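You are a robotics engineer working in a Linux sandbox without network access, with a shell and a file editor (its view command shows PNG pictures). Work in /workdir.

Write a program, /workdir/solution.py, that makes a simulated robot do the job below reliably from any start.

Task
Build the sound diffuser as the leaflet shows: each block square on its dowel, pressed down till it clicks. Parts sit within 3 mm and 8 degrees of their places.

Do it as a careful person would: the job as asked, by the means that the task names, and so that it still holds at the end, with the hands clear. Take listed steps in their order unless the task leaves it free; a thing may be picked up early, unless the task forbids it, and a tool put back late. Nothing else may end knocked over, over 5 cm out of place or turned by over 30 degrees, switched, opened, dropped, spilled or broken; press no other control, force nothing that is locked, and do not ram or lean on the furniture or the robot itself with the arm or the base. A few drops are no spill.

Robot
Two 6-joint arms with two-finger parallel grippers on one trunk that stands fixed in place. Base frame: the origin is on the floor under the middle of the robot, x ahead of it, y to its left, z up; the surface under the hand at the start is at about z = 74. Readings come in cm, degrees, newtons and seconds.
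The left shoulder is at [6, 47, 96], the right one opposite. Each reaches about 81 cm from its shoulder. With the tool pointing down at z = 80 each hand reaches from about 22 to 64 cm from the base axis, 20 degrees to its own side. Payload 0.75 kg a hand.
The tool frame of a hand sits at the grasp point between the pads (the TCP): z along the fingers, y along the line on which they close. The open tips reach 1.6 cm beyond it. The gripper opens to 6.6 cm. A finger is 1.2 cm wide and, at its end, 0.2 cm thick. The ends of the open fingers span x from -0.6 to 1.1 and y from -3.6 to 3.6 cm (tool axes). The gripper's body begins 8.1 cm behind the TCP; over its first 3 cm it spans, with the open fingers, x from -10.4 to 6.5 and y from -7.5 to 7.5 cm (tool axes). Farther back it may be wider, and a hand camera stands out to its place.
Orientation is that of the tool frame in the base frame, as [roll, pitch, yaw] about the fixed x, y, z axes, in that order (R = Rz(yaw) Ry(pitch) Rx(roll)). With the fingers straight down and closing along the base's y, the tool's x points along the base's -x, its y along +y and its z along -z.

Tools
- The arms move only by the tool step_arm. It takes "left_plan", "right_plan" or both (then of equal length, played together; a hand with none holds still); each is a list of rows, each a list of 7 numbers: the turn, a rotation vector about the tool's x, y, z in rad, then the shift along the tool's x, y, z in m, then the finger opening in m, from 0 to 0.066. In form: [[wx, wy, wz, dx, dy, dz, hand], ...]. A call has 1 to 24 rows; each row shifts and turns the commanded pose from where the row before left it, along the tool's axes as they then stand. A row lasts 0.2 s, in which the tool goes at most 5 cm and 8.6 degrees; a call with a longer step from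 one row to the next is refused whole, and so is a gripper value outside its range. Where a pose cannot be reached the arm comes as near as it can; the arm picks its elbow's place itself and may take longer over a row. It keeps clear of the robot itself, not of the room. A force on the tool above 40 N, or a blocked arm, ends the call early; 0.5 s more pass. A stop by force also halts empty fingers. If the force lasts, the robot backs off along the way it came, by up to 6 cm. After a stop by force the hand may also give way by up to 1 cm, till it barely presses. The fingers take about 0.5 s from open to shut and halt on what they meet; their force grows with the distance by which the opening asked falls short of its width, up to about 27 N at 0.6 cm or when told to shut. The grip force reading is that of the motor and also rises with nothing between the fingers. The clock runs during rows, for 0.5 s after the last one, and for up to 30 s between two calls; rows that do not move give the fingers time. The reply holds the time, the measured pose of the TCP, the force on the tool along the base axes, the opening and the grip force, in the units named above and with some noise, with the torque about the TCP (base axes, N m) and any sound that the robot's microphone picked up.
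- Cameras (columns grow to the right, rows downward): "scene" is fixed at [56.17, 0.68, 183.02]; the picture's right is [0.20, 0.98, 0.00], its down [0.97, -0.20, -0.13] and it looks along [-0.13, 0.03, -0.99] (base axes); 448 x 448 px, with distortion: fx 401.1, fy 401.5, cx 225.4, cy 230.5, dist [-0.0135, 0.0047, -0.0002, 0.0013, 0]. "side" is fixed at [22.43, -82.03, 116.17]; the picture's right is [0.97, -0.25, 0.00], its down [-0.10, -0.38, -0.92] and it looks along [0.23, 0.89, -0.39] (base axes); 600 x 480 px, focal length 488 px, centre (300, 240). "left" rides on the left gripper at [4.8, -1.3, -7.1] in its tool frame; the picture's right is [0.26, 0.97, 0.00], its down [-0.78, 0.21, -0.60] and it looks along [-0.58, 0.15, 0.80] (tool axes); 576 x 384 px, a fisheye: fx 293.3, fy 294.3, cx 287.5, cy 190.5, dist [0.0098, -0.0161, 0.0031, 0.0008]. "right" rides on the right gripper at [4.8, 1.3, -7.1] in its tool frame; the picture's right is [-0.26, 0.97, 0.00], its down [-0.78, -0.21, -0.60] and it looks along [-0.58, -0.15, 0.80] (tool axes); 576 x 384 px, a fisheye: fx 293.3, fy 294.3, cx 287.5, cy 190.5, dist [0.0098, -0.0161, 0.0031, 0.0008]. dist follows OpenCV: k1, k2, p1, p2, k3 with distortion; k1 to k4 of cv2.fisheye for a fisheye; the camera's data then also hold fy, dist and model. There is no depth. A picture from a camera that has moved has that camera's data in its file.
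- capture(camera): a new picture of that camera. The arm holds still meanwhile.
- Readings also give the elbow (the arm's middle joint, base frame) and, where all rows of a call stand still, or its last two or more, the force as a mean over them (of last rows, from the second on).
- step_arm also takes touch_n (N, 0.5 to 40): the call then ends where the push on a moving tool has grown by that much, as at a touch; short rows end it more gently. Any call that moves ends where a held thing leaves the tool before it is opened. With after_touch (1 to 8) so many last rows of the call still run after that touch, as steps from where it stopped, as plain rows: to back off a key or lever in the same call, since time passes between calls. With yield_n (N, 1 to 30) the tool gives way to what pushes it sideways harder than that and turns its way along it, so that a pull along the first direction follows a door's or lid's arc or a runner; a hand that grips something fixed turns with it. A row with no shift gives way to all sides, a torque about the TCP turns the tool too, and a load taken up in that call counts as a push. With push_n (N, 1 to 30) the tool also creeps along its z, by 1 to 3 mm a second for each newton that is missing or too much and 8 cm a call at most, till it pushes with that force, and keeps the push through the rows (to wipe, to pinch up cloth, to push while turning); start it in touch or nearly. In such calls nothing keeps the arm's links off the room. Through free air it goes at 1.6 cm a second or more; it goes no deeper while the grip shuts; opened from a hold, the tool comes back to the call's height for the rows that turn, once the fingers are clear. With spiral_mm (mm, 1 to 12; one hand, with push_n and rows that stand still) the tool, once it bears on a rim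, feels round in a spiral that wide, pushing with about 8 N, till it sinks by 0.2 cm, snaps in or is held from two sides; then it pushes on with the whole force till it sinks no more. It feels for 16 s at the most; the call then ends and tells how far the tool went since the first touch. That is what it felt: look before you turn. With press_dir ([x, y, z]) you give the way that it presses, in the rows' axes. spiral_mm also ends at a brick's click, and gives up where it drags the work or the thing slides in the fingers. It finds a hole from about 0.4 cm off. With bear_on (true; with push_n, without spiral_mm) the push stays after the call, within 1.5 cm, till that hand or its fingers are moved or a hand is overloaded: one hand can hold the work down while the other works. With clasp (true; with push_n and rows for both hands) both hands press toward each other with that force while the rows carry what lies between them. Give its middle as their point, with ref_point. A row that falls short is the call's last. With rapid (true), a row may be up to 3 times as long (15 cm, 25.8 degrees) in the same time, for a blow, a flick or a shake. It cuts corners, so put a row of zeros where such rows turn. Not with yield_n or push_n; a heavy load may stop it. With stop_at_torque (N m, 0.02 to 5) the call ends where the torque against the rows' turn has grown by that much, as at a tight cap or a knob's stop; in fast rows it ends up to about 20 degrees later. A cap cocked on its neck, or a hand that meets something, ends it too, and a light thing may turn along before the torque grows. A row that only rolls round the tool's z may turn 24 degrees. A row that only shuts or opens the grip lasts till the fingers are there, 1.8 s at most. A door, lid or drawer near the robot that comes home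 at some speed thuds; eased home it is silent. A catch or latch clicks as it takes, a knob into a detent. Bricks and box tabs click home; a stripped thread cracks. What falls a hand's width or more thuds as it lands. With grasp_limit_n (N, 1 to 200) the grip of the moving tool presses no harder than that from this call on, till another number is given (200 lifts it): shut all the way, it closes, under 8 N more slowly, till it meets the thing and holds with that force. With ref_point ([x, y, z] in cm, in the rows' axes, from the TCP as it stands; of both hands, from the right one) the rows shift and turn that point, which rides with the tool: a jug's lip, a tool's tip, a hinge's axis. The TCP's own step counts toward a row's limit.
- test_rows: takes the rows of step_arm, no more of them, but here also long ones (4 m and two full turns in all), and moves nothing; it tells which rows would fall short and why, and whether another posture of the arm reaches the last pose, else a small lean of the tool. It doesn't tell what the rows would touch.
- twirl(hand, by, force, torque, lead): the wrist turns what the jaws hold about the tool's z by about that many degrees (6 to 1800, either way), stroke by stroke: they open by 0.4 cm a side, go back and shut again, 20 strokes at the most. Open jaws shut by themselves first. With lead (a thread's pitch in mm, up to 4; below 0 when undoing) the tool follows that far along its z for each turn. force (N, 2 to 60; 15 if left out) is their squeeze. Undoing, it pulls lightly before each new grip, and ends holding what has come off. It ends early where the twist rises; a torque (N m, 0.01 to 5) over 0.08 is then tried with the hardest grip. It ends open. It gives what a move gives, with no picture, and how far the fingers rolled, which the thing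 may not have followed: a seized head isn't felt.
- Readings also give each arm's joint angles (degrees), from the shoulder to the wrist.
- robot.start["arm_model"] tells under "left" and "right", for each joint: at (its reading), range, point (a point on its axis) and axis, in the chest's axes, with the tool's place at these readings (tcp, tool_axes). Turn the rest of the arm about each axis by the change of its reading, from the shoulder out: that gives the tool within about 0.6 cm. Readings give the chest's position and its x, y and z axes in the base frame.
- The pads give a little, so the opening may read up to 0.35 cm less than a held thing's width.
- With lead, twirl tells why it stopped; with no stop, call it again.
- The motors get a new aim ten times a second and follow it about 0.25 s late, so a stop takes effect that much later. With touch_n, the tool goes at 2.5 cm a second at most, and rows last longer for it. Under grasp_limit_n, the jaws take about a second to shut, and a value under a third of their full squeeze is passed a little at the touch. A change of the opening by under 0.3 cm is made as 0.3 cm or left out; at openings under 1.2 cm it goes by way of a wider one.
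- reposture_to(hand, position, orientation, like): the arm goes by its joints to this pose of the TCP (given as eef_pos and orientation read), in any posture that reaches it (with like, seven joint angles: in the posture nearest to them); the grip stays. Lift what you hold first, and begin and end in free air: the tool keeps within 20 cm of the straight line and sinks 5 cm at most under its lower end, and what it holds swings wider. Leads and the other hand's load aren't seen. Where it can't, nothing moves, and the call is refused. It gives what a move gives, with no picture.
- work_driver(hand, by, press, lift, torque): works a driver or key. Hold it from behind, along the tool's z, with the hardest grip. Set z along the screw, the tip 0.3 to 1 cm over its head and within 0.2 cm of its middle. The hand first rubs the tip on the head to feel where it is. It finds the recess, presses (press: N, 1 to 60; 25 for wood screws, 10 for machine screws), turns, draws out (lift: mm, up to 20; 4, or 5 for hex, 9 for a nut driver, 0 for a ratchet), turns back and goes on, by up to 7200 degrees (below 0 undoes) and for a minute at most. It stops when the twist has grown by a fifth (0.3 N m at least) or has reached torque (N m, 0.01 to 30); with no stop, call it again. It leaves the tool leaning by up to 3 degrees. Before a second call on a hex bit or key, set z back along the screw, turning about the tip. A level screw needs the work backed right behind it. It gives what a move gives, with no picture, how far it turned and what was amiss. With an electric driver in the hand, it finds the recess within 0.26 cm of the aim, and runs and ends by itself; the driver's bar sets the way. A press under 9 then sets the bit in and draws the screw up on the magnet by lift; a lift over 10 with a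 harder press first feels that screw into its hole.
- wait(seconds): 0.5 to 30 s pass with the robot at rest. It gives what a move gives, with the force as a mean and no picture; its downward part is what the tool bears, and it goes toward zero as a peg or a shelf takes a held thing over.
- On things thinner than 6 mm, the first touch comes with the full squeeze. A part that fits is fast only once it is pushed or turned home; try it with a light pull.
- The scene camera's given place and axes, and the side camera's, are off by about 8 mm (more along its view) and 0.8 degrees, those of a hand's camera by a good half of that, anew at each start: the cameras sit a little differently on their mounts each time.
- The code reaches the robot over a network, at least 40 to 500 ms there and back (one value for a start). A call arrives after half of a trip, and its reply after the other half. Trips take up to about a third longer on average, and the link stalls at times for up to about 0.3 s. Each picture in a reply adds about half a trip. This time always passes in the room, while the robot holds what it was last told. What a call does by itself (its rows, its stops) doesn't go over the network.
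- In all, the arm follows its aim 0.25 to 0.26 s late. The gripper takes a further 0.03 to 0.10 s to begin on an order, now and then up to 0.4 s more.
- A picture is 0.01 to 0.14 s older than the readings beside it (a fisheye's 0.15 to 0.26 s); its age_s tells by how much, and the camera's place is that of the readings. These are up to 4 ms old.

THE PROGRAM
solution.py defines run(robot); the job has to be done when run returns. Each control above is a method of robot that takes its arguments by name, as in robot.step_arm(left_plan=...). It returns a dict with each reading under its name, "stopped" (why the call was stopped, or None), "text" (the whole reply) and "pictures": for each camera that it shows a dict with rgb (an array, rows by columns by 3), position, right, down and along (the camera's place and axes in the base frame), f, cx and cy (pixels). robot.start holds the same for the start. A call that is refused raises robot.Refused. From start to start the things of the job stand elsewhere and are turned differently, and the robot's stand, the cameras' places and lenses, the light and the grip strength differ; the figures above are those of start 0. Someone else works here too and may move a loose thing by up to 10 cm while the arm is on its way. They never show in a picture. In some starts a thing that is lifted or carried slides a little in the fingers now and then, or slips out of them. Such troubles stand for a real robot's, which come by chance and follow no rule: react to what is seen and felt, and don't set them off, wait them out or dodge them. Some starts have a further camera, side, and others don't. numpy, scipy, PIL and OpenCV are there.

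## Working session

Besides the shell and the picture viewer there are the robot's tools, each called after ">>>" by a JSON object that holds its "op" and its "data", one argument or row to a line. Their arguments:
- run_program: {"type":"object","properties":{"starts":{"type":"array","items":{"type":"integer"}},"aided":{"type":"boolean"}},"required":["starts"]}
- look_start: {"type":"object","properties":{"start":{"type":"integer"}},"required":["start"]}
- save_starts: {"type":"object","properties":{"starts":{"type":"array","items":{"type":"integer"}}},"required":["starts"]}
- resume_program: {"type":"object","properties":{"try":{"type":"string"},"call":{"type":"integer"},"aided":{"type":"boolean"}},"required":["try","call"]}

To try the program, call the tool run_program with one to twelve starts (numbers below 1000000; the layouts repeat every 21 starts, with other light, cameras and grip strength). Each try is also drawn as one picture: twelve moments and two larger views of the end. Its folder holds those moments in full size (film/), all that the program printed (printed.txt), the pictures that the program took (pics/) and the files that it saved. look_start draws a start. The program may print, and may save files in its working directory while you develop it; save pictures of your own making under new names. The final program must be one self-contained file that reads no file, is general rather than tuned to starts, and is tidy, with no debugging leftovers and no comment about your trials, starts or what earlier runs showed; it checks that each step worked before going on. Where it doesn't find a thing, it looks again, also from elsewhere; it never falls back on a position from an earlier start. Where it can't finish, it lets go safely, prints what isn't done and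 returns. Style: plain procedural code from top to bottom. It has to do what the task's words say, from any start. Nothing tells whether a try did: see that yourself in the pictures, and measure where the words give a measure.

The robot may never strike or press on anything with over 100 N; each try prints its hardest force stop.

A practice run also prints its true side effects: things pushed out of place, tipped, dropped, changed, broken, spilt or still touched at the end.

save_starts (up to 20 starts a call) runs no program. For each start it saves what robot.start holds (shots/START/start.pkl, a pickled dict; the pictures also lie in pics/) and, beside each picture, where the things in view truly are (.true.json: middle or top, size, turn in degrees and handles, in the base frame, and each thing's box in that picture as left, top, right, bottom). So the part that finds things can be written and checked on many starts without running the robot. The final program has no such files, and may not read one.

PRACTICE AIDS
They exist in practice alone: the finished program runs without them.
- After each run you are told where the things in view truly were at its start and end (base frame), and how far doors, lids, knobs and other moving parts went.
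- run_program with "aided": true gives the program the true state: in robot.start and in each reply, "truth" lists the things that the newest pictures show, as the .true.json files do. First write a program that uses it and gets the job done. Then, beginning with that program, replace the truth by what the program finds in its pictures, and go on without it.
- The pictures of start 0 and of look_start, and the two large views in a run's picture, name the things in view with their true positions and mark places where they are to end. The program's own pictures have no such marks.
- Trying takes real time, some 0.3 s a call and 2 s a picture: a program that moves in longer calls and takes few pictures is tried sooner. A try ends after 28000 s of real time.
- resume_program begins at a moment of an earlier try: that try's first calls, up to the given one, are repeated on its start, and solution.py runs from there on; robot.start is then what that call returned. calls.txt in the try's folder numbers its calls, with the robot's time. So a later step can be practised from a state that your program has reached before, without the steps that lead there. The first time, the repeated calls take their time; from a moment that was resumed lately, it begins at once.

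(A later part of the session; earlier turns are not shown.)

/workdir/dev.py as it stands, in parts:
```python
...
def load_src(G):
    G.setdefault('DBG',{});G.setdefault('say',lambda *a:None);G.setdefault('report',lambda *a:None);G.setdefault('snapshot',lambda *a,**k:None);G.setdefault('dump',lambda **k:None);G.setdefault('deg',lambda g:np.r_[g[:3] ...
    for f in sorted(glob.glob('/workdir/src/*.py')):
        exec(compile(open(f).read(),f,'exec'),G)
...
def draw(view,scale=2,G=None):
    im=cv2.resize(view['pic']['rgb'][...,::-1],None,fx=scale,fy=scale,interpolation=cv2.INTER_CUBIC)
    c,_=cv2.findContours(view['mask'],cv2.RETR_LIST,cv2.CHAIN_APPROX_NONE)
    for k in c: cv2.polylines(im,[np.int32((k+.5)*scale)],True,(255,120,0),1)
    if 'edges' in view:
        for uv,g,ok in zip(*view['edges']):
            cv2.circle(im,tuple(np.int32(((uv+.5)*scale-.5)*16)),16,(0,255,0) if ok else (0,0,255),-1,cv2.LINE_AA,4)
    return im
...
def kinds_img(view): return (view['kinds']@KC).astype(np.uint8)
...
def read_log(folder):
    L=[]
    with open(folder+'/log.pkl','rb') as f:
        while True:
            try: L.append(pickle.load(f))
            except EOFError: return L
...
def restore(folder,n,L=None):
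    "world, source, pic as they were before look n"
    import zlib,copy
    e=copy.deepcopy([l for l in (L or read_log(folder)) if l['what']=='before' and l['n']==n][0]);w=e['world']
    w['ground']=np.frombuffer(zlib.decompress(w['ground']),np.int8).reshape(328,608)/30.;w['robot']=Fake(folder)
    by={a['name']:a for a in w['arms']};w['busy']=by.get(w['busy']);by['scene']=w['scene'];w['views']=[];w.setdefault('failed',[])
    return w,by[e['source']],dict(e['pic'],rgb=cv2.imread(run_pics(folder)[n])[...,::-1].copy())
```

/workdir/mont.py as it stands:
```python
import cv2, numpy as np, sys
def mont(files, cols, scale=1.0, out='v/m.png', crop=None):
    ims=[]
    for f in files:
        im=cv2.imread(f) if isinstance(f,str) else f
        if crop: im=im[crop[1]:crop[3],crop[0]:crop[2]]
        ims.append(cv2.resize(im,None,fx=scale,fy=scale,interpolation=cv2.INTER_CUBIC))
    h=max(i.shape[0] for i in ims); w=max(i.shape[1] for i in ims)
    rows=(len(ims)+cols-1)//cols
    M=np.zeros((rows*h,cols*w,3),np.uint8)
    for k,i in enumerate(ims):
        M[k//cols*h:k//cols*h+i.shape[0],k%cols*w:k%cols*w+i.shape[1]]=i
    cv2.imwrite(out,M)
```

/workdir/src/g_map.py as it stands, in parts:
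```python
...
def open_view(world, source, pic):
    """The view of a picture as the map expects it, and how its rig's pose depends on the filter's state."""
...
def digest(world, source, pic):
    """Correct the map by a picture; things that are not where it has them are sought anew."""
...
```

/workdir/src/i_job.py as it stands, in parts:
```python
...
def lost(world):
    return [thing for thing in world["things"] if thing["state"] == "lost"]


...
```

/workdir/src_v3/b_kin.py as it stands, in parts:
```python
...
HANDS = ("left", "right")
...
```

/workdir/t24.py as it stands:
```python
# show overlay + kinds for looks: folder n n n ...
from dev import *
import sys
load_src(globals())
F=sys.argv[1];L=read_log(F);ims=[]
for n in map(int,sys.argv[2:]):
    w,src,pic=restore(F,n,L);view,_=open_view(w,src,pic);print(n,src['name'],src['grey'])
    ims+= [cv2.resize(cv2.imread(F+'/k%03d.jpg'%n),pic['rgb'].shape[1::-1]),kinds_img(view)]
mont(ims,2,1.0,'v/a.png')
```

View /workdir/v/a.png

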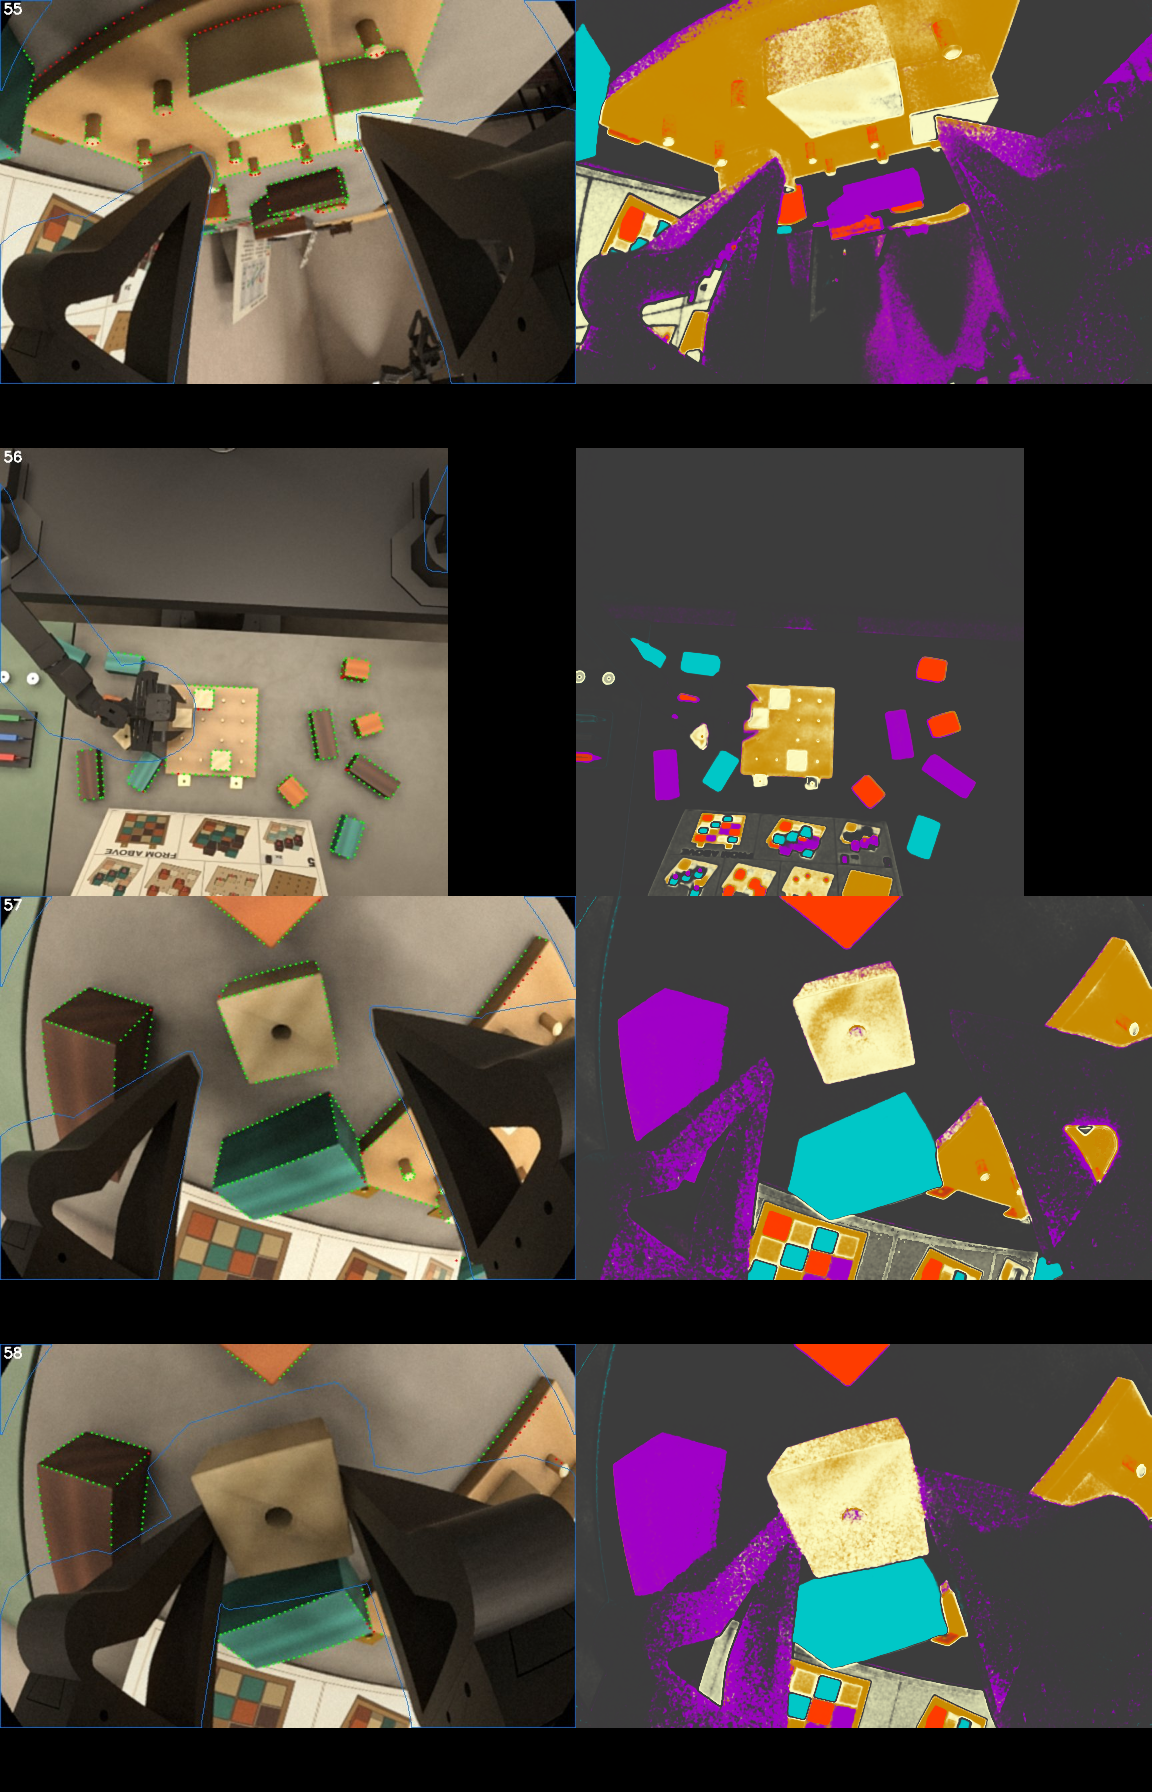

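```bash
cd /workdir && cat > rp.py <<'E'
# replay looks a..b of a run with the current src on one persistent world: folder a b
from dev import *
import sys,time
say=print
load_src(globals())
F,a,b=sys.argv[1],int(sys.argv[2]),int(sys.argv[3]);L=read_log(F);W=None;ims=[]
for n in range(a,b+1):
    w,src,pic=restore(F,n,L)
    if W is None: W=w
    else:
        for A,B in zip(W['arms'],w['arms']):
            for k in('q','sense','way','width','opening'): A[k]=B[k]
    src=W['scene'] if src['name']=='scene' else W['arms'][HANDS.index(src['name'])]
    t0=time.time();before={t['number']:t['state'] for t in W['things']};r=digest(W,src,pic)
    tr=[l for l in L if l['what']=='look' and l['n']==n][0]['truth'] or []
    print('[%d]'%n,src['name'],'%.1fs'%(time.time()-t0),'lost',[t['kind'] for t in lost(W)],'wrong',r['wrong'],'vague',r['vague'])
    for t in W['things']:
        if t['state']=='loose' and t['kind']!='board' and(before[t['number']]=='lost' or not t['sure'] or not t['level']):
            c=[x for x in tr if x['name'].startswith(t['kind'])]
            x=min(c,key=lambda x:np.linalg.norm(np.array(x['centre'])-t['T'][:3,3])) if c else {}
            print('    #%d'%t['number'],t['kind'],t['T'][:3,3],t['T'][:3,2],'level',t['level'],'sure',t['sure'],'hole %.1f'%t['hole'],'| truth',x.get('centre'),x.get('tilt'),x.get('yaw'))
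    ims.append(cv2.resize(draw(r['view'],1),(576,384)) if src['name']!='scene' else cv2.copyMakeBorder(draw(r['view'],1)[64:],0,0,0,128,0))
mont(ims[-9:],3,1.0,'v/a.png')
E
for s in 123 124 127 128; do echo == $s; grep -n "DROP\|SETBACK\|HAUL\|SEEK\|WRONG" -A1 runs/017_start$s/out.txt | grep -v "^--\|try\|travel" | cut -c1-200 | head -34; done
```

```text
== 123
45:DROP cream row 14 of 18 [55.22 16.75 81.27] 64.7
46:SETBACK injected drop 67.6
49:  SEEK ['cream']
54:      WRONG [('cream', None, ([52.31, -2.53, 75.25]), ([25., 24.]), 111.0, 43.0)]
67:      WRONG [('teal', None, ([31.93, -6.99, 76.  ]), ([15., 11.]), 55.0, 41.0)]
85:  HAUL [52.09 -2.69 75.25] [-0. -0.  1.] cost 2.0 right grip [0.12 1.11 1.09] [-0.04 -0.23 -0.97] [-0.98  0.19 -0.  ]
87:      WRONG [('orange', None, ([31.43,  3.86, 76.  ]), ([6., 1.]), 0.0, 33.0)]
88-      [24] right known 14 right 7 vague [] wrong [] sup 374/394
94:SETBACK the fingers met something 171.8
99:  HAUL [52.09 -2.73 75.25] [-0. -0.  1.] cost 2.2 right grip [0.02 0.87 1.02] [ 0.05 -0.47 -0.88] [-0.97  0.19 -0.16]
101:      WRONG [('brown', None, ([55.4 , 27.26, 76.  ]), ([11.,  6.]), 55.0, 52.0), ('orange', None, ([31.43,  3.93, 76.  ]), ([5., 1.]), 10.0, 36.0)]
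111:DROP cream row 5 of 12 [51.85 -2.78 83.53] 186.9
112-      ['heard: thud']
113:SETBACK injected drop 190.2
117:  SEEK ['cream', 'cream']
149:  HAUL [52.06 -2.16 75.25] [-0.  0.  1.] cost 0.1 right grip [-0.23 -0.    1.23] [ 0.45  0.   -0.89] [0. 1. 0.]
161:DROP cream row 8 of 27 [50.97 -8.93 88.91] 275.0
162-      ['heard: thud']
163:SETBACK injected drop 278.3
164-      [43] scene known 14 right 11 vague [] wrong [] sup 230/246
165:  SEEK ['cream', 'cream']
175:      WRONG [('teal', None, ([32.2 , 17.75, 76.  ]), ([8., 6.]), 15.0, 32.0), ('cream', None, ([ 46.85, -12.25,  75.25]), ([31.,  2.]), 191.0, 62.0)]
198:  HAUL [50.95 -9.92 75.25] [-0.  0.  1.] cost 0.0 right grip [-0.62  0.    1.09] [ 0.23 -0.   -0.97] [-0. -1.  0.]
219:  HAUL [ 32.87 -39.39  75.25] [-0.  0.  1.] cost 0.0 right grip [ 0.   -0.35  1.2 ] [-0. -0. -1.] [ 1. -0.  0.]
238:      WRONG [('brown', None, ([55.38, 27.29, 76.  ]), ([5., 1.]), 0.0, 17.0)]
244:  HAUL [ 34.28 -40.87  75.25] [ 0. -0.  1.] cost 0.0 right grip [-0.   -0.35  1.2 ] [-0. -0. -1.] [ 1. -0.  0.]
265:  HAUL [ 32.34 -27.67  75.25] [-0.  0.  1.] cost 0.0 right grip [0.   0.35 1.2 ] [-0.  0. -1.] [-1.  0.  0.]
267:      WRONG [('orange', None, ([31.4 ,  3.86, 76.  ]), ([9., 5.]), 14.0, 26.0)]
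268-      [71] right known 14 right 3 vague [] wrong [10] sup 136/145
271:      WRONG [('teal', None, ([31.85, -6.97, 76.  ]), ([11.,  7.]), 6.0, 40.0)]
272-      [72] right known 12 right 1 vague [] wrong [] sup 29/29
286:  HAUL [ 34.1  -40.89  75.25] [ 0. -0.  1.] cost 0.0 right grip [0.   0.35 1.2 ] [ 0.  0. -1.] [-1.  0.  0.]
288:      WRONG [('teal', None, ([31.91, -7.17, 76.  ]), ([8., 5.]), 34.0, 47.0)]
289-      [76] right known 14 right 1 vague [] wrong [] sup 83/85
== 124
38:DROP cream row 21 of 27 [53.77 17.09 81.06] 77.7
39:SETBACK injected drop 81.8
40-      [13] scene known 15 right 10 vague [] wrong [] sup 178/195
41:  SEEK ['cream']
68:  HAUL [ 45.   -13.31  75.25] [-0. -0.  1.] cost 0.0 right grip [0.   0.35 1.2 ] [-0.  0. -1.] [-1.  0. -0.]
95:DROP cream row 1 of 12 [32.73  7.87 78.95] 230.7
96:SETBACK injected drop 234.5
100:  SEEK ['cream', 'cream']
254:SETBACK no cream block can be taken 527.2
258:  SEEK ['cream']
282:SETBACK no cream block can be taken 626.3
286:  SEEK ['cream']
294:      WRONG [('brown', None, ([36.18, 30.37, 76.  ]), ([5., 4.]), 9.0, 22.0)]
295-      [80] left known 14 right 10 vague [14] wrong [] sup 358/399
313:SETBACK no cream block can be taken 718.1
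317:  SEEK ['cream']
341:SETBACK no cream block can be taken 798.5
345:  SEEK ['cream']
368:      WRONG [('brown', None, ([34.13, -2.85, 76.  ]), ([12., 10.]), 69.0, 35.0)]
372:SETBACK no cream block can be taken 876.4
376:  SEEK ['cream']
401:SETBACK no cream block can be taken 957.0
405:  SEEK ['cream']
429:SETBACK no cream block can be taken 1047.5
433:  SEEK ['cream']
442:SETBACK no place to look from 1073.9
446:  SEEK ['cream']
470:SETBACK no cream block can be taken 1156.0
473:  SEEK ['cream']
479:      WRONG [('cream', (0, 1), ([54.84, 14.46, 76.45]), ([53., 41.]), 341.0, 137.0)]
480-      [143] left known 15 right 6 vague [] wrong [14] sup 332/365
502:SETBACK no cream block can be taken 1252.7
503-      [151] scene known 15 right 13 vague [14] wrong [] sup 264/291
504:  SEEK ['cream']
== 127
40:DROP cream row 23 of 23 [44.27 -1.92 79.08] 72.0
41:SETBACK injected drop 75.5
42-      [13] scene known 15 right 10 vague [] wrong [] sup 262/275
43:  SEEK ['cream']
98:DROP cream row 1 of 1 [44.37 -1.92 79.04] 192.9
99:SETBACK injected drop 196.4
100-    station 0 [44.21 -2.09 76.45] cost 3.0 seat [3.05  inf  inf  inf]
141:SETBACK the held block cannot be made out 211.4
142-    station 0 [44.18 -2.19 76.45] cost 3.0 seat [3.02  inf  inf  inf]
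183:SETBACK the held block cannot be made out 232.7
184:DROP cream row 2 of 8 [44.32 -2.04 80.06] 236.5
185:SETBACK injected drop 240.0
186-    station 0 [44.18 -2.23 76.45] cost 3.0 seat [3.02  inf  inf  inf]
188:SETBACK no free way for the right arm 242.1
189-    station 0 [44.18 -2.23 76.45] cost 3.0 seat [3.02  inf  inf  inf]
191:SETBACK no free way for the right arm 242.1
192-    station 0 [44.18 -2.23 76.45] cost 3.0 seat [3.02  inf  inf  inf]
194:SETBACK no free way for the right arm 242.1
195-    station 0 [44.18 -2.23 76.45] cost 3.0 seat [3.02  inf  inf  inf]
197:SETBACK no free way for the right arm 242.1
198-    station 0 [44.18 -2.23 76.45] cost 3.0 seat [3.02  inf  inf  inf]
200:SETBACK no free way for the right arm 242.1
201-    station 0 [44.18 -2.23 76.45] cost 3.0 seat [3.02  inf  inf  inf]
203:SETBACK no free way for the right arm 242.1
204-    station 0 [44.18 -2.23 76.45] cost 3.0 seat [3.02  inf  inf  inf]
206:SETBACK no free way for the right arm 242.1
207-    station 0 [44.18 -2.23 76.45] cost 3.0 seat [3.02  inf  inf  inf]
209:SETBACK no free way for the right arm 242.1
210-    station 0 [44.18 -2.23 76.45] cost 3.0 seat [3.02  inf  inf  inf]
212:SETBACK no free way for the right arm 242.1
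213-    station 0 [44.18 -2.23 76.45] cost 3.0 seat [3.02  inf  inf  inf]
215:SETBACK no free way for the right arm 242.1
216-    station 0 [44.18 -2.23 76.45] cost 3.0 seat [3.02  inf  inf  inf]
218:SETBACK no free way for the right arm 242.1
== 128
40:DROP cream row 2 of 11 [35.45  5.37 79.53] 78.8
41:SETBACK injected drop 82.5
44:  SEEK ['cream']
62:DROP cream row 14 of 16 [54.71  8.84 79.66] 119.2
63:SETBACK injected drop 122.7
64-      [19] scene known 15 right 11 vague [] wrong [] sup 188/196
65:  SEEK ['cream']
89:  HAUL [50.94 -7.66 75.25] [-0.  0.  1.] cost 0.0 right grip [0.62 0.   1.09] [-0.23  0.   -0.97] [0. 1. 0.]
92:      WRONG [('cream', None, ([ 30.82, -14.29,  75.25]), ([4., 2.]), 0.0, 18.0)]
93-      [29] right known 14 right 4 vague [] wrong [] sup 273/290
101:DROP cream row 51 of 51 [33.04  5.97 77.59] 230.7
102:SETBACK injected drop 234.0
105:  SEEK ['cream', 'cream', 'cream']
112:      WRONG [('brown', None, ([48.52, 24.88, 76.  ]), ([4., 0.]), 0.0, 19.0)]
113-      [33] left known 14 right 3 vague [] wrong [] sup 220/232
128:      WRONG [('orange', None, ([37.47, 35.85, 76.  ]), ([12.,  9.]), 39.0, 25.0)]
157:SETBACK a pose is out of the left arm's reach 355.8
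158-    station 1 [32.    7.   75.25] cost 50.0 seat [inf inf inf inf]
170:  HAUL [32.09  6.17 75.25] [ 0. -0.  1.] cost 0.0 left grip [0.   0.35 1.2 ] [ 0.  0. -1.] [-1. -0.  0.]
180:DROP cream row 19 of 46 [31.77  7.2  77.41] 390.2
181:SETBACK injected drop 393.7
184:  SEEK ['cream', 'cream']
209:  HAUL [31.99  6.91 75.25] [ 0. -0.  1.] cost 0.0 left grip [0.   0.35 1.2 ] [-0.  0. -1.] [-1.  0.  0.]
249:      WRONG [('board', None, ([48.93,  6.6 , 74.6 ]), ([92., 30.]), 4348.0, 43.0)]
254:SETBACK the board has moved 537.2
257:  SEEK ['board', 'cream']
276:      WRONG [('orange', None, ([33.75, 17.89, 76.  ]), ([5., 2.]), 0.0, 25.0)]
277-      [75] left known 13 right 3 vague [] wrong [] sup 235/252
283:DROP cream row 17 of 23 [37.61 -0.74 94.07] 584.9
284-      ['heard: thud']
286:SETBACK injected drop 589.3
289:  SEEK ['cream', 'cream']
314:  HAUL [33.17  7.13 75.25] [-0. -0.  1.] cost 0.0 left grip [-0.    0.35  1.2 ] [-0.  0. -1.] [-1.  0.  0.]
333:  HAUL [32.05  7.9  75.25] [ 0. -0.  1.] cost 0.0 left grip [-0.    0.35  1.2 ] [ 0.  0. -1.] [-1.  0.  0.]
```

```bash
cd /workdir && python3 t24.py runs/017_start123 24 71 72 76; cat runs/016_*/out.txt | grep WRONG | cut -c1-200 | head -70
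```

```text
24 right [ 5.09  0.09 -0.14]
71 right [ 5.06  0.09 -0.14]
72 right [ 5.06  0.09 -0.14]
76 right [ 5.09  0.09 -0.14]
      WRONG [('teal', None, ([64.11, 30.72, 76.  ]), ([7., 4.]), 45.0, 30.0)]
      WRONG [('cream', (3, 0), ([37.85,  8.26, 76.45]), ([12., 12.]), 28.0, 37.0)]
      WRONG [('orange', (1, 0), ([46.27,  7.99, 77.7 ]), ([14., 12.]), 74.0, 34.0)]
      WRONG [('teal', (1, 3), ([46.52, -4.87, 78.95]), ([11.,  0.]), 106.0, 4.0)]
      WRONG [('teal', (1, 3), ([46.53, -4.88, 78.95]), ([9., 0.]), 73.0, 0.0)]
      WRONG [('brown', None, ([71.54, 26.81, 76.  ]), ([9., 5.]), 12.0, 23.0)]
      WRONG [('teal', None, ([54.71, 34.93, 76.  ]), ([17., 14.]), 6.0, 36.0)]
      WRONG [('cream', (2, 3), ([42.78,  3.89, 76.45]), ([29.,  3.]), 0.0, 841.0), ('cream', (3, 0), ([48.99, -7.94, 76.45]), ([20., 16.]), 108.0, 73.0), ('cream', (3, 2), ([47.67,  0.4 , 76.45]), ([4
      WRONG [('cream', (2, 3), ([35.06, -1.58, 76.45]), ([11.,  1.]), 46.0, 0.0), ('cream', (3, 2), ([38.58,  3.29, 76.45]), ([12.,  1.]), 48.0, 0.0), ('cream', (0, 1), ([44.69, -8.6 , 76.45]), ([12.,
      WRONG [('teal', None, ([ 59.36, -17.47,  76.  ]), ([10.,  8.]), 67.0, 47.0)]
      WRONG [('brown', None, ([ 40.33, -21.78,  76.  ]), ([12.,  1.]), 78.0, 0.0)]
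      WRONG [('cream', None, ([32.56,  7.18, 75.25]), ([22., 16.]), 130.0, 54.0)]
      WRONG [('orange', None, ([31.14, 39.95, 76.  ]), ([6., 4.]), 11.0, 20.0)]
      WRONG [('teal', None, ([39.31, 23.27, 76.  ]), ([65.,  0.]), 0.0, 1197.0)]
      WRONG [('teal', None, ([ 47.15, -19.85,  76.  ]), ([6., 5.]), 17.0, 26.0)]
      WRONG [('cream', (3, 0), ([42.13, 13.98, 76.45]), ([5., 4.]), 8.0, 22.0)]
      WRONG [('cream', (0, 1), ([55.18,  8.59, 76.45]), ([84., 49.]), 374.0, 350.0)]
      WRONG [('cream', (3, 2), ([42.29,  4.62, 76.45]), ([25., 24.]), 138.0, 60.0)]
      WRONG [('cream', (3, 0), ([42.53, 13.43, 76.45]), ([50., 20.]), 5.0, 1178.0)]
      WRONG [('cream', (3, 0), ([42.56, 13.5 , 76.45]), ([52., 31.]), 280.0, 625.0), ('cream', (2, 3), ([46.57,  0.68, 76.45]), ([1., 1.]), 0.0, 22.0), ('cream', (3, 2), ([42.45,  4.99, 76.45]), ([14.
      WRONG [('cream', (3, 0), ([42.58, 13.52, 76.45]), ([68., 31.]), 551.0, 580.0), ('cream', (3, 2), ([42.43,  5.01, 76.45]), ([46., 22.]), 1.0, 595.0)]
      WRONG [('cream', (3, 0), ([42.69, 13.57, 76.45]), ([7., 3.]), 2.0, 28.0), ('teal', (2, 2), ([46.68,  4.94, 78.95]), ([18., 12.]), 54.0, 101.0)]
      WRONG [('cream', (0, 1), ([55.66,  9.85, 76.45]), ([19., 14.]), 0.0, 370.0)]
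      WRONG [('cream', None, ([41.04, 23.77, 75.25]), ([37., 34.]), 43.0, 121.0)]
      WRONG [('cream', (3, 0), ([41.71,  3.24, 76.45]), ([55., 43.]), 455.0, 193.0)]
      WRONG [('cream', (2, 3), ([45.9 , -9.15, 76.45]), ([7., 7.]), 16.0, 22.0), ('cream', (0, 1), ([54.4 , -0.75, 76.45]), ([2., 2.]), 12.0, 24.0)]
      WRONG [('cream', (2, 3), ([45.92, -9.18, 76.45]), ([11., 11.]), 35.0, 83.0), ('cream', (0, 1), ([54.41, -0.75, 76.45]), ([3., 3.]), 41.0, 39.0), ('cream', (3, 0), ([41.76,  3.51, 76.45]), ([13.,
      WRONG [('brown', None, ([ 41.12, -19.83,  76.  ]), ([13., 11.]), 143.0, 58.0)]
      WRONG [('cream', (0, 1), ([54.53, -0.72, 76.45]), ([1., 1.]), 7.0, 18.0)]
      WRONG [('board', None, ([46.45, 12.01, 74.6 ]), ([5., 3.]), 0.0, 19.0)]
      WRONG [('cream', (2, 3), ([52.61,  9.55, 76.45]), ([4., 0.]), 15.0, 20.0)]
      WRONG [('teal', None, ([54.24, -7.67, 76.  ]), ([13.,  7.]), 5.0, 19.0)]
      WRONG [('cream', None, ([31.99, -1.97, 75.25]), ([80.,  0.]), 0.0, 1115.0), ('brown', None, ([40.12, 23.93, 76.  ]), ([11.,  9.]), 36.0, 26.0)]
      WRONG [('cream', (3, 0), ([41.33, 13.85, 76.45]), ([8., 5.]), 6.0, 21.0)]
      WRONG [('cream', (3, 0), ([41.32, 13.86, 76.45]), ([9., 7.]), 11.0, 20.0)]
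      WRONG [('cream', (3, 0), ([41.3 , 13.89, 76.45]), ([17., 13.]), 74.0, 43.0), ('teal', (2, 2), ([45.7 ,  5.48, 78.95]), ([20., 13.]), 89.0, 100.0)]
      WRONG [('cream', None, ([41.87, 28.53, 76.  ]), ([27.,  2.]), 71.0, 26.0)]
      WRONG [('cream', None, ([35.18, -4.6 , 76.  ]), ([27.,  5.]), 139.0, 16.0)]
      WRONG [('cream', None, ([34.88, -4.6 , 75.25]), ([29.,  6.]), 192.0, 23.0)]
      WRONG [('brown', None, ([68.62, 25.17, 76.  ]), ([6., 3.]), 27.0, 28.0)]
      WRONG [('teal', None, ([ 52.83, -17.87,  76.  ]), ([13.,  9.]), 0.0, 31.0)]
      WRONG [('cream', (3, 2), ([41.9 , -5.5 , 76.45]), ([27., 23.]), 123.0, 68.0), ('cream', (2, 3), ([46.13, -9.73, 76.45]), ([18., 16.]), 100.0, 41.0)]
      WRONG [('cream', (3, 2), ([41.91, -5.79, 76.45]), ([18., 10.]), 2.0, 225.0)]
      WRONG [('teal', (3, 1), ([41.92, -1.45, 78.95]), ([14.,  9.]), 4.0, 21.0)]
      WRONG [('cream', (3, 0), ([41.85,  2.73, 76.45]), ([14., 14.]), 34.0, 30.0)]
      WRONG [('cream', (2, 3), ([46.12, -9.87, 76.45]), ([10.,  0.]), 322.0, 6.0)]
      WRONG [('cream', (3, 0), ([41.95,  2.88, 76.45]), ([8., 4.]), 2.0, 23.0)]
      WRONG [('board', None, ([48.18, -3.35, 74.6 ]), ([32., 29.]), 88.0, 60.0)]
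      WRONG [('cream', (0, 1), ([54.38, -1.19, 76.45]), ([1., 1.]), 10.0, 21.0)]
      WRONG [('cream', (0, 1), ([54.38, -1.18, 76.45]), ([2., 2.]), 14.0, 20.0)]
      WRONG [('board', None, ([48.05, -3.42, 74.6 ]), ([24., 17.]), 114.0, 45.0)]
      WRONG [('cream', None, ([ 71.85, -29.62,  76.  ]), ([79.,  8.]), 819.0, 201.0)]
      WRONG [('cream', (3, 0), ([39.42,  4.03, 76.45]), ([78., 38.]), 47.0, 1332.0), ('cream', (3, 2), ([38.26, -4.29, 76.45]), ([29.,  2.]), 9.0, 371.0)]
      WRONG [('cream', (3, 0), ([39.42,  4.04, 76.45]), ([78., 36.]), 33.0, 1472.0), ('cream', (3, 2), ([38.25, -4.3 , 76.45]), ([36.,  6.]), 10.0, 390.0)]
      WRONG [('cream', (3, 0), ([39.43,  4.04, 76.45]), ([79., 40.]), 41.0, 1417.0), ('cream', (3, 2), ([38.24, -4.33, 76.45]), ([33.,  5.]), 11.0, 330.0)]
      WRONG [('cream', (2, 3), ([41.84, -9.35, 76.45]), ([12.,  0.]), 0.0, 0.0)]
      WRONG [('cream', (0, 1), ([51.28, -2.2 , 76.45]), ([21., 15.]), 88.0, 80.0)]
      WRONG [('teal', None, ([55.39, -9.85, 76.  ]), ([6., 4.]), 19.0, 28.0)]
      WRONG [('orange', (2, 1), ([43.17,  8.09, 77.7 ]), ([15., 11.]), 38.0, 36.0)]
      WRONG [('teal', (2, 2), ([43.96,  4.01, 78.95]), ([8., 6.]), 35.0, 38.0)]
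      WRONG [('teal', (3, 1), ([38.97,  7.41, 78.95]), ([6., 6.]), 35.0, 43.0)]
      WRONG [('teal', (3, 1), ([38.95,  7.43, 78.95]), ([7., 6.]), 11.0, 42.0)]
      WRONG [('teal', (3, 1), ([38.94,  7.43, 78.95]), ([7., 6.]), 12.0, 34.0)]
      WRONG [('teal', (2, 2), ([43.78,  4.16, 78.95]), ([1., 0.]), 14.0, 33.0)]
      WRONG [('board', None, ([45.48,  6.67, 74.6 ]), ([31., 24.]), 139.0, 72.0)]
      WRONG [('board', None, ([45.47,  6.66, 74.6 ]), ([39., 32.]), 170.0, 59.0)]
```

View /workdir/v/a.png

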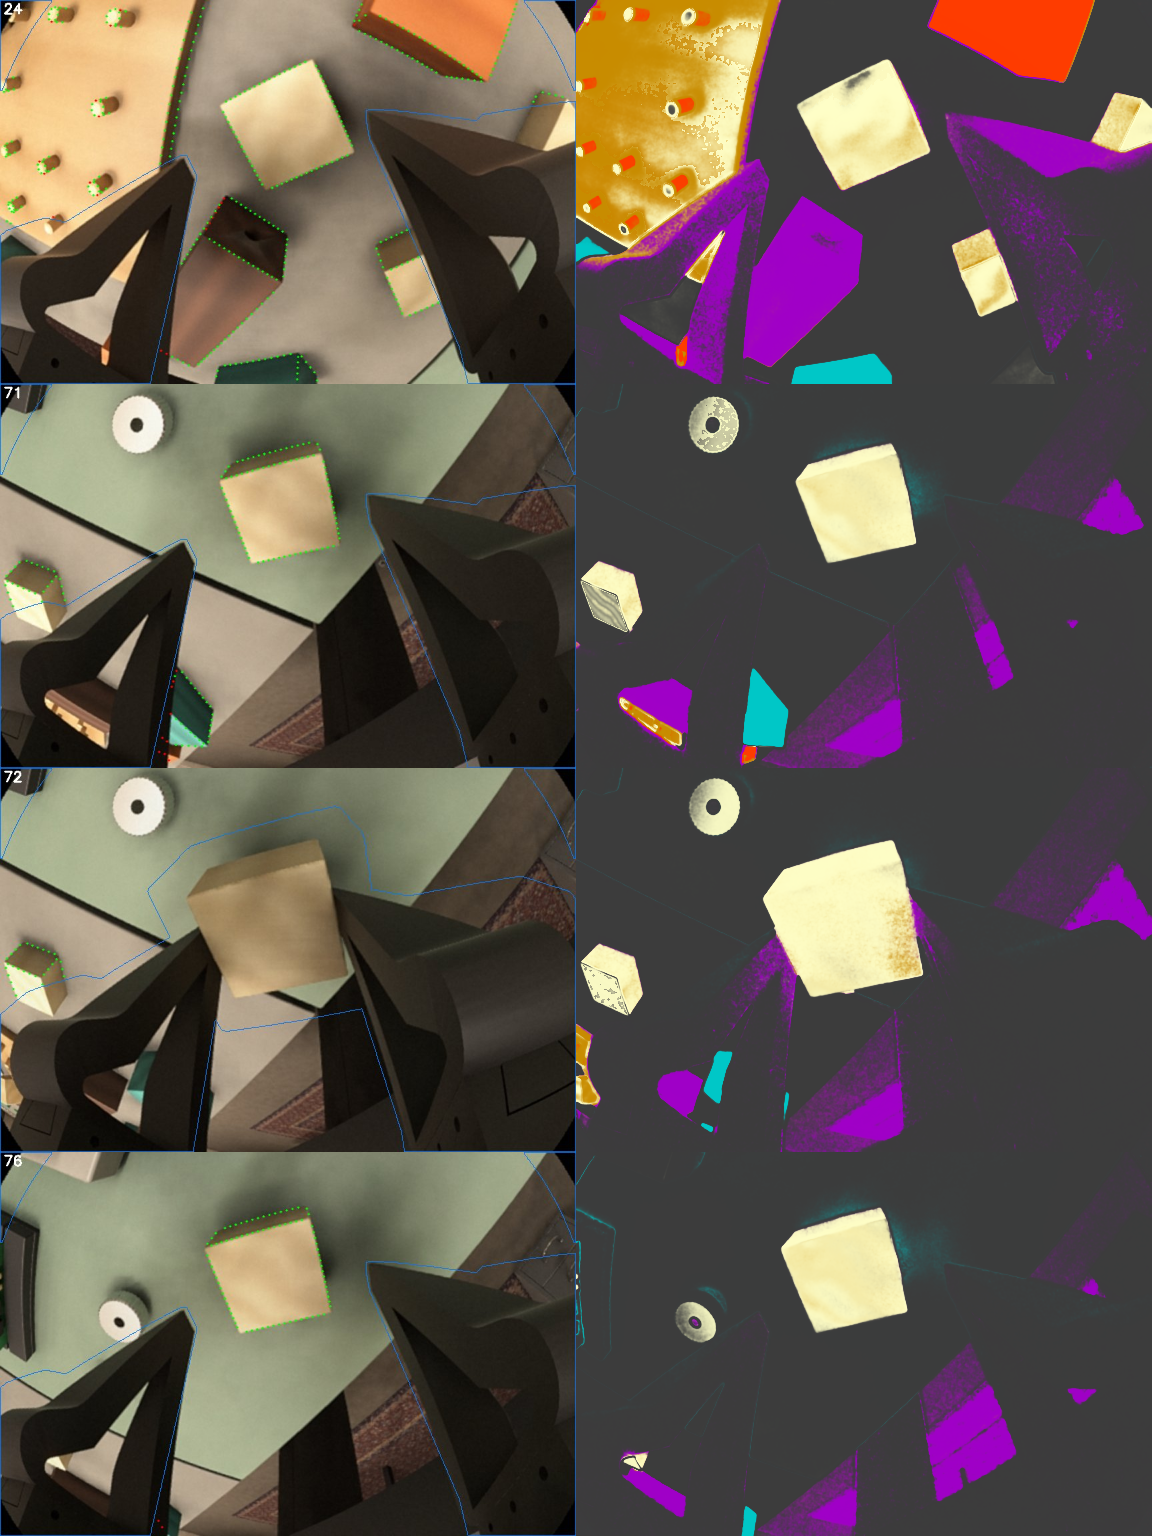

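```bash
cd /workdir && sed -n 45,84p runs/017_start123/out.txt | grep "\[[0-9]*\] " | cut -c1-100; sed -n 38,67p runs/017_start124/out.txt | grep "\[[0-9]*\] " | cut -c1-100; sed -n 40,70p runs/017_start127/out.txt | grep "\[[0-9]*\] " | cut -c1-100;  sed -n 62,88p runs/017_start128/out.txt | grep "\[[0-9]*\] " | cut -c1-100
cat > t44.py <<'E'
from dev import *
import sys
load_src(globals())
ims=[]
for a in sys.argv[1:]:
    s,n=a.split(':');F=glob.glob('runs/%s'%s)[0];n=int(n)
    w,src,pic=restore(F,n);view,_=open_view(w,src,pic)
    for im in (pic['rgb'][...,::-1],kinds_img(view)):
        ims.append(im if src['name']!='scene' else cv2.resize(im[190:382,80:368],None,fx=2,fy=2))
mont(ims,2,1.0,'v/a.png')
E
python3 t44.py 017_start123:14 017_start123:15 017_start124:14 017_start124:15
```

```text
      [14] scene known 15 right 10 vague [] wrong [] sup 176/196
      [15] scene known 15 right 14 vague [] wrong [] sup 279/303
      [16] left known 14 right 9 vague [] wrong [] sup 453/486
      [17] right known 15 right 9 vague [] wrong [] sup 488/507
      [18] left known 15 right 10 vague [] wrong [] sup 415/451
      [19] right known 14 right 4 vague [] wrong [] sup 96/101
      [20] left known 14 right 5 vague [] wrong [] sup 195/205
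      [21] left known 14 right 5 vague [] wrong [] sup 273/302
      [22] right known 14 right 5 vague [] wrong [] sup 90/98
      [23] right known 15 right 6 vague [] wrong [] sup 152/163
      [13] scene known 15 right 10 vague [] wrong [] sup 178/195
      [14] scene known 15 right 15 vague [] wrong [] sup 301/323
      [15] right known 15 right 4 vague [] wrong [] sup 317/380
      [16] left known 15 right 3 vague [] wrong [] sup 166/187
      [17] left known 15 right 6 vague [] wrong [] sup 324/355
      [18] right known 15 right 4 vague [] wrong [] sup 132/139
      [19] right known 15 right 10 vague [] wrong [] sup 318/344
      [20] left known 15 right 6 vague [] wrong [] sup 226/234
      [21] left known 15 right 6 vague [] wrong [] sup 262/300
      [22] right known 15 right 1 vague [] wrong [] sup 28/30
      [13] scene known 15 right 10 vague [] wrong [] sup 262/275
      [14] scene known 15 right 14 vague [] wrong [] sup 330/350
      [15] left known 15 right 7 vague [] wrong [] sup 388/416
      [16] left known 15 right 2 vague [] wrong [] sup 297/327
      [17] left known 15 right 8 vague [] wrong [] sup 298/302
      [18] right known 15 right 3 vague [] wrong [] sup 86/98
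      [19] right known 15 right 9 vague [] wrong [] sup 315/342
      [20] left known 15 right 8 vague [] wrong [] sup 228/238
      [21] left known 15 right 0 vague [] wrong [] sup 0/2
      [22] left known 15 right 8 vague [] wrong [] sup 370/376
      [23] right known 15 right 4 vague [] wrong [] sup 211/219
      [19] scene known 15 right 11 vague [] wrong [] sup 188/196
      [20] scene known 15 right 15 vague [] wrong [] sup 329/342
      [21] left known 15 right 9 vague [] wrong [] sup 395/422
      [22] left known 15 right 5 vague [] wrong [] sup 324/346
      [23] left known 15 right 7 vague [] wrong [] sup 391/406
      [24] right known 15 right 6 vague [] wrong [] sup 330/349
      [25] right known 15 right 8 vague [] wrong [] sup 313/329
      [26] right known 15 right 2 vague [] wrong [] sup 54/56
      [27] left known 15 right 4 vague [] wrong [] sup 107/113
      [28] left known 15 right 5 vague [] wrong [] sup 187/198
```

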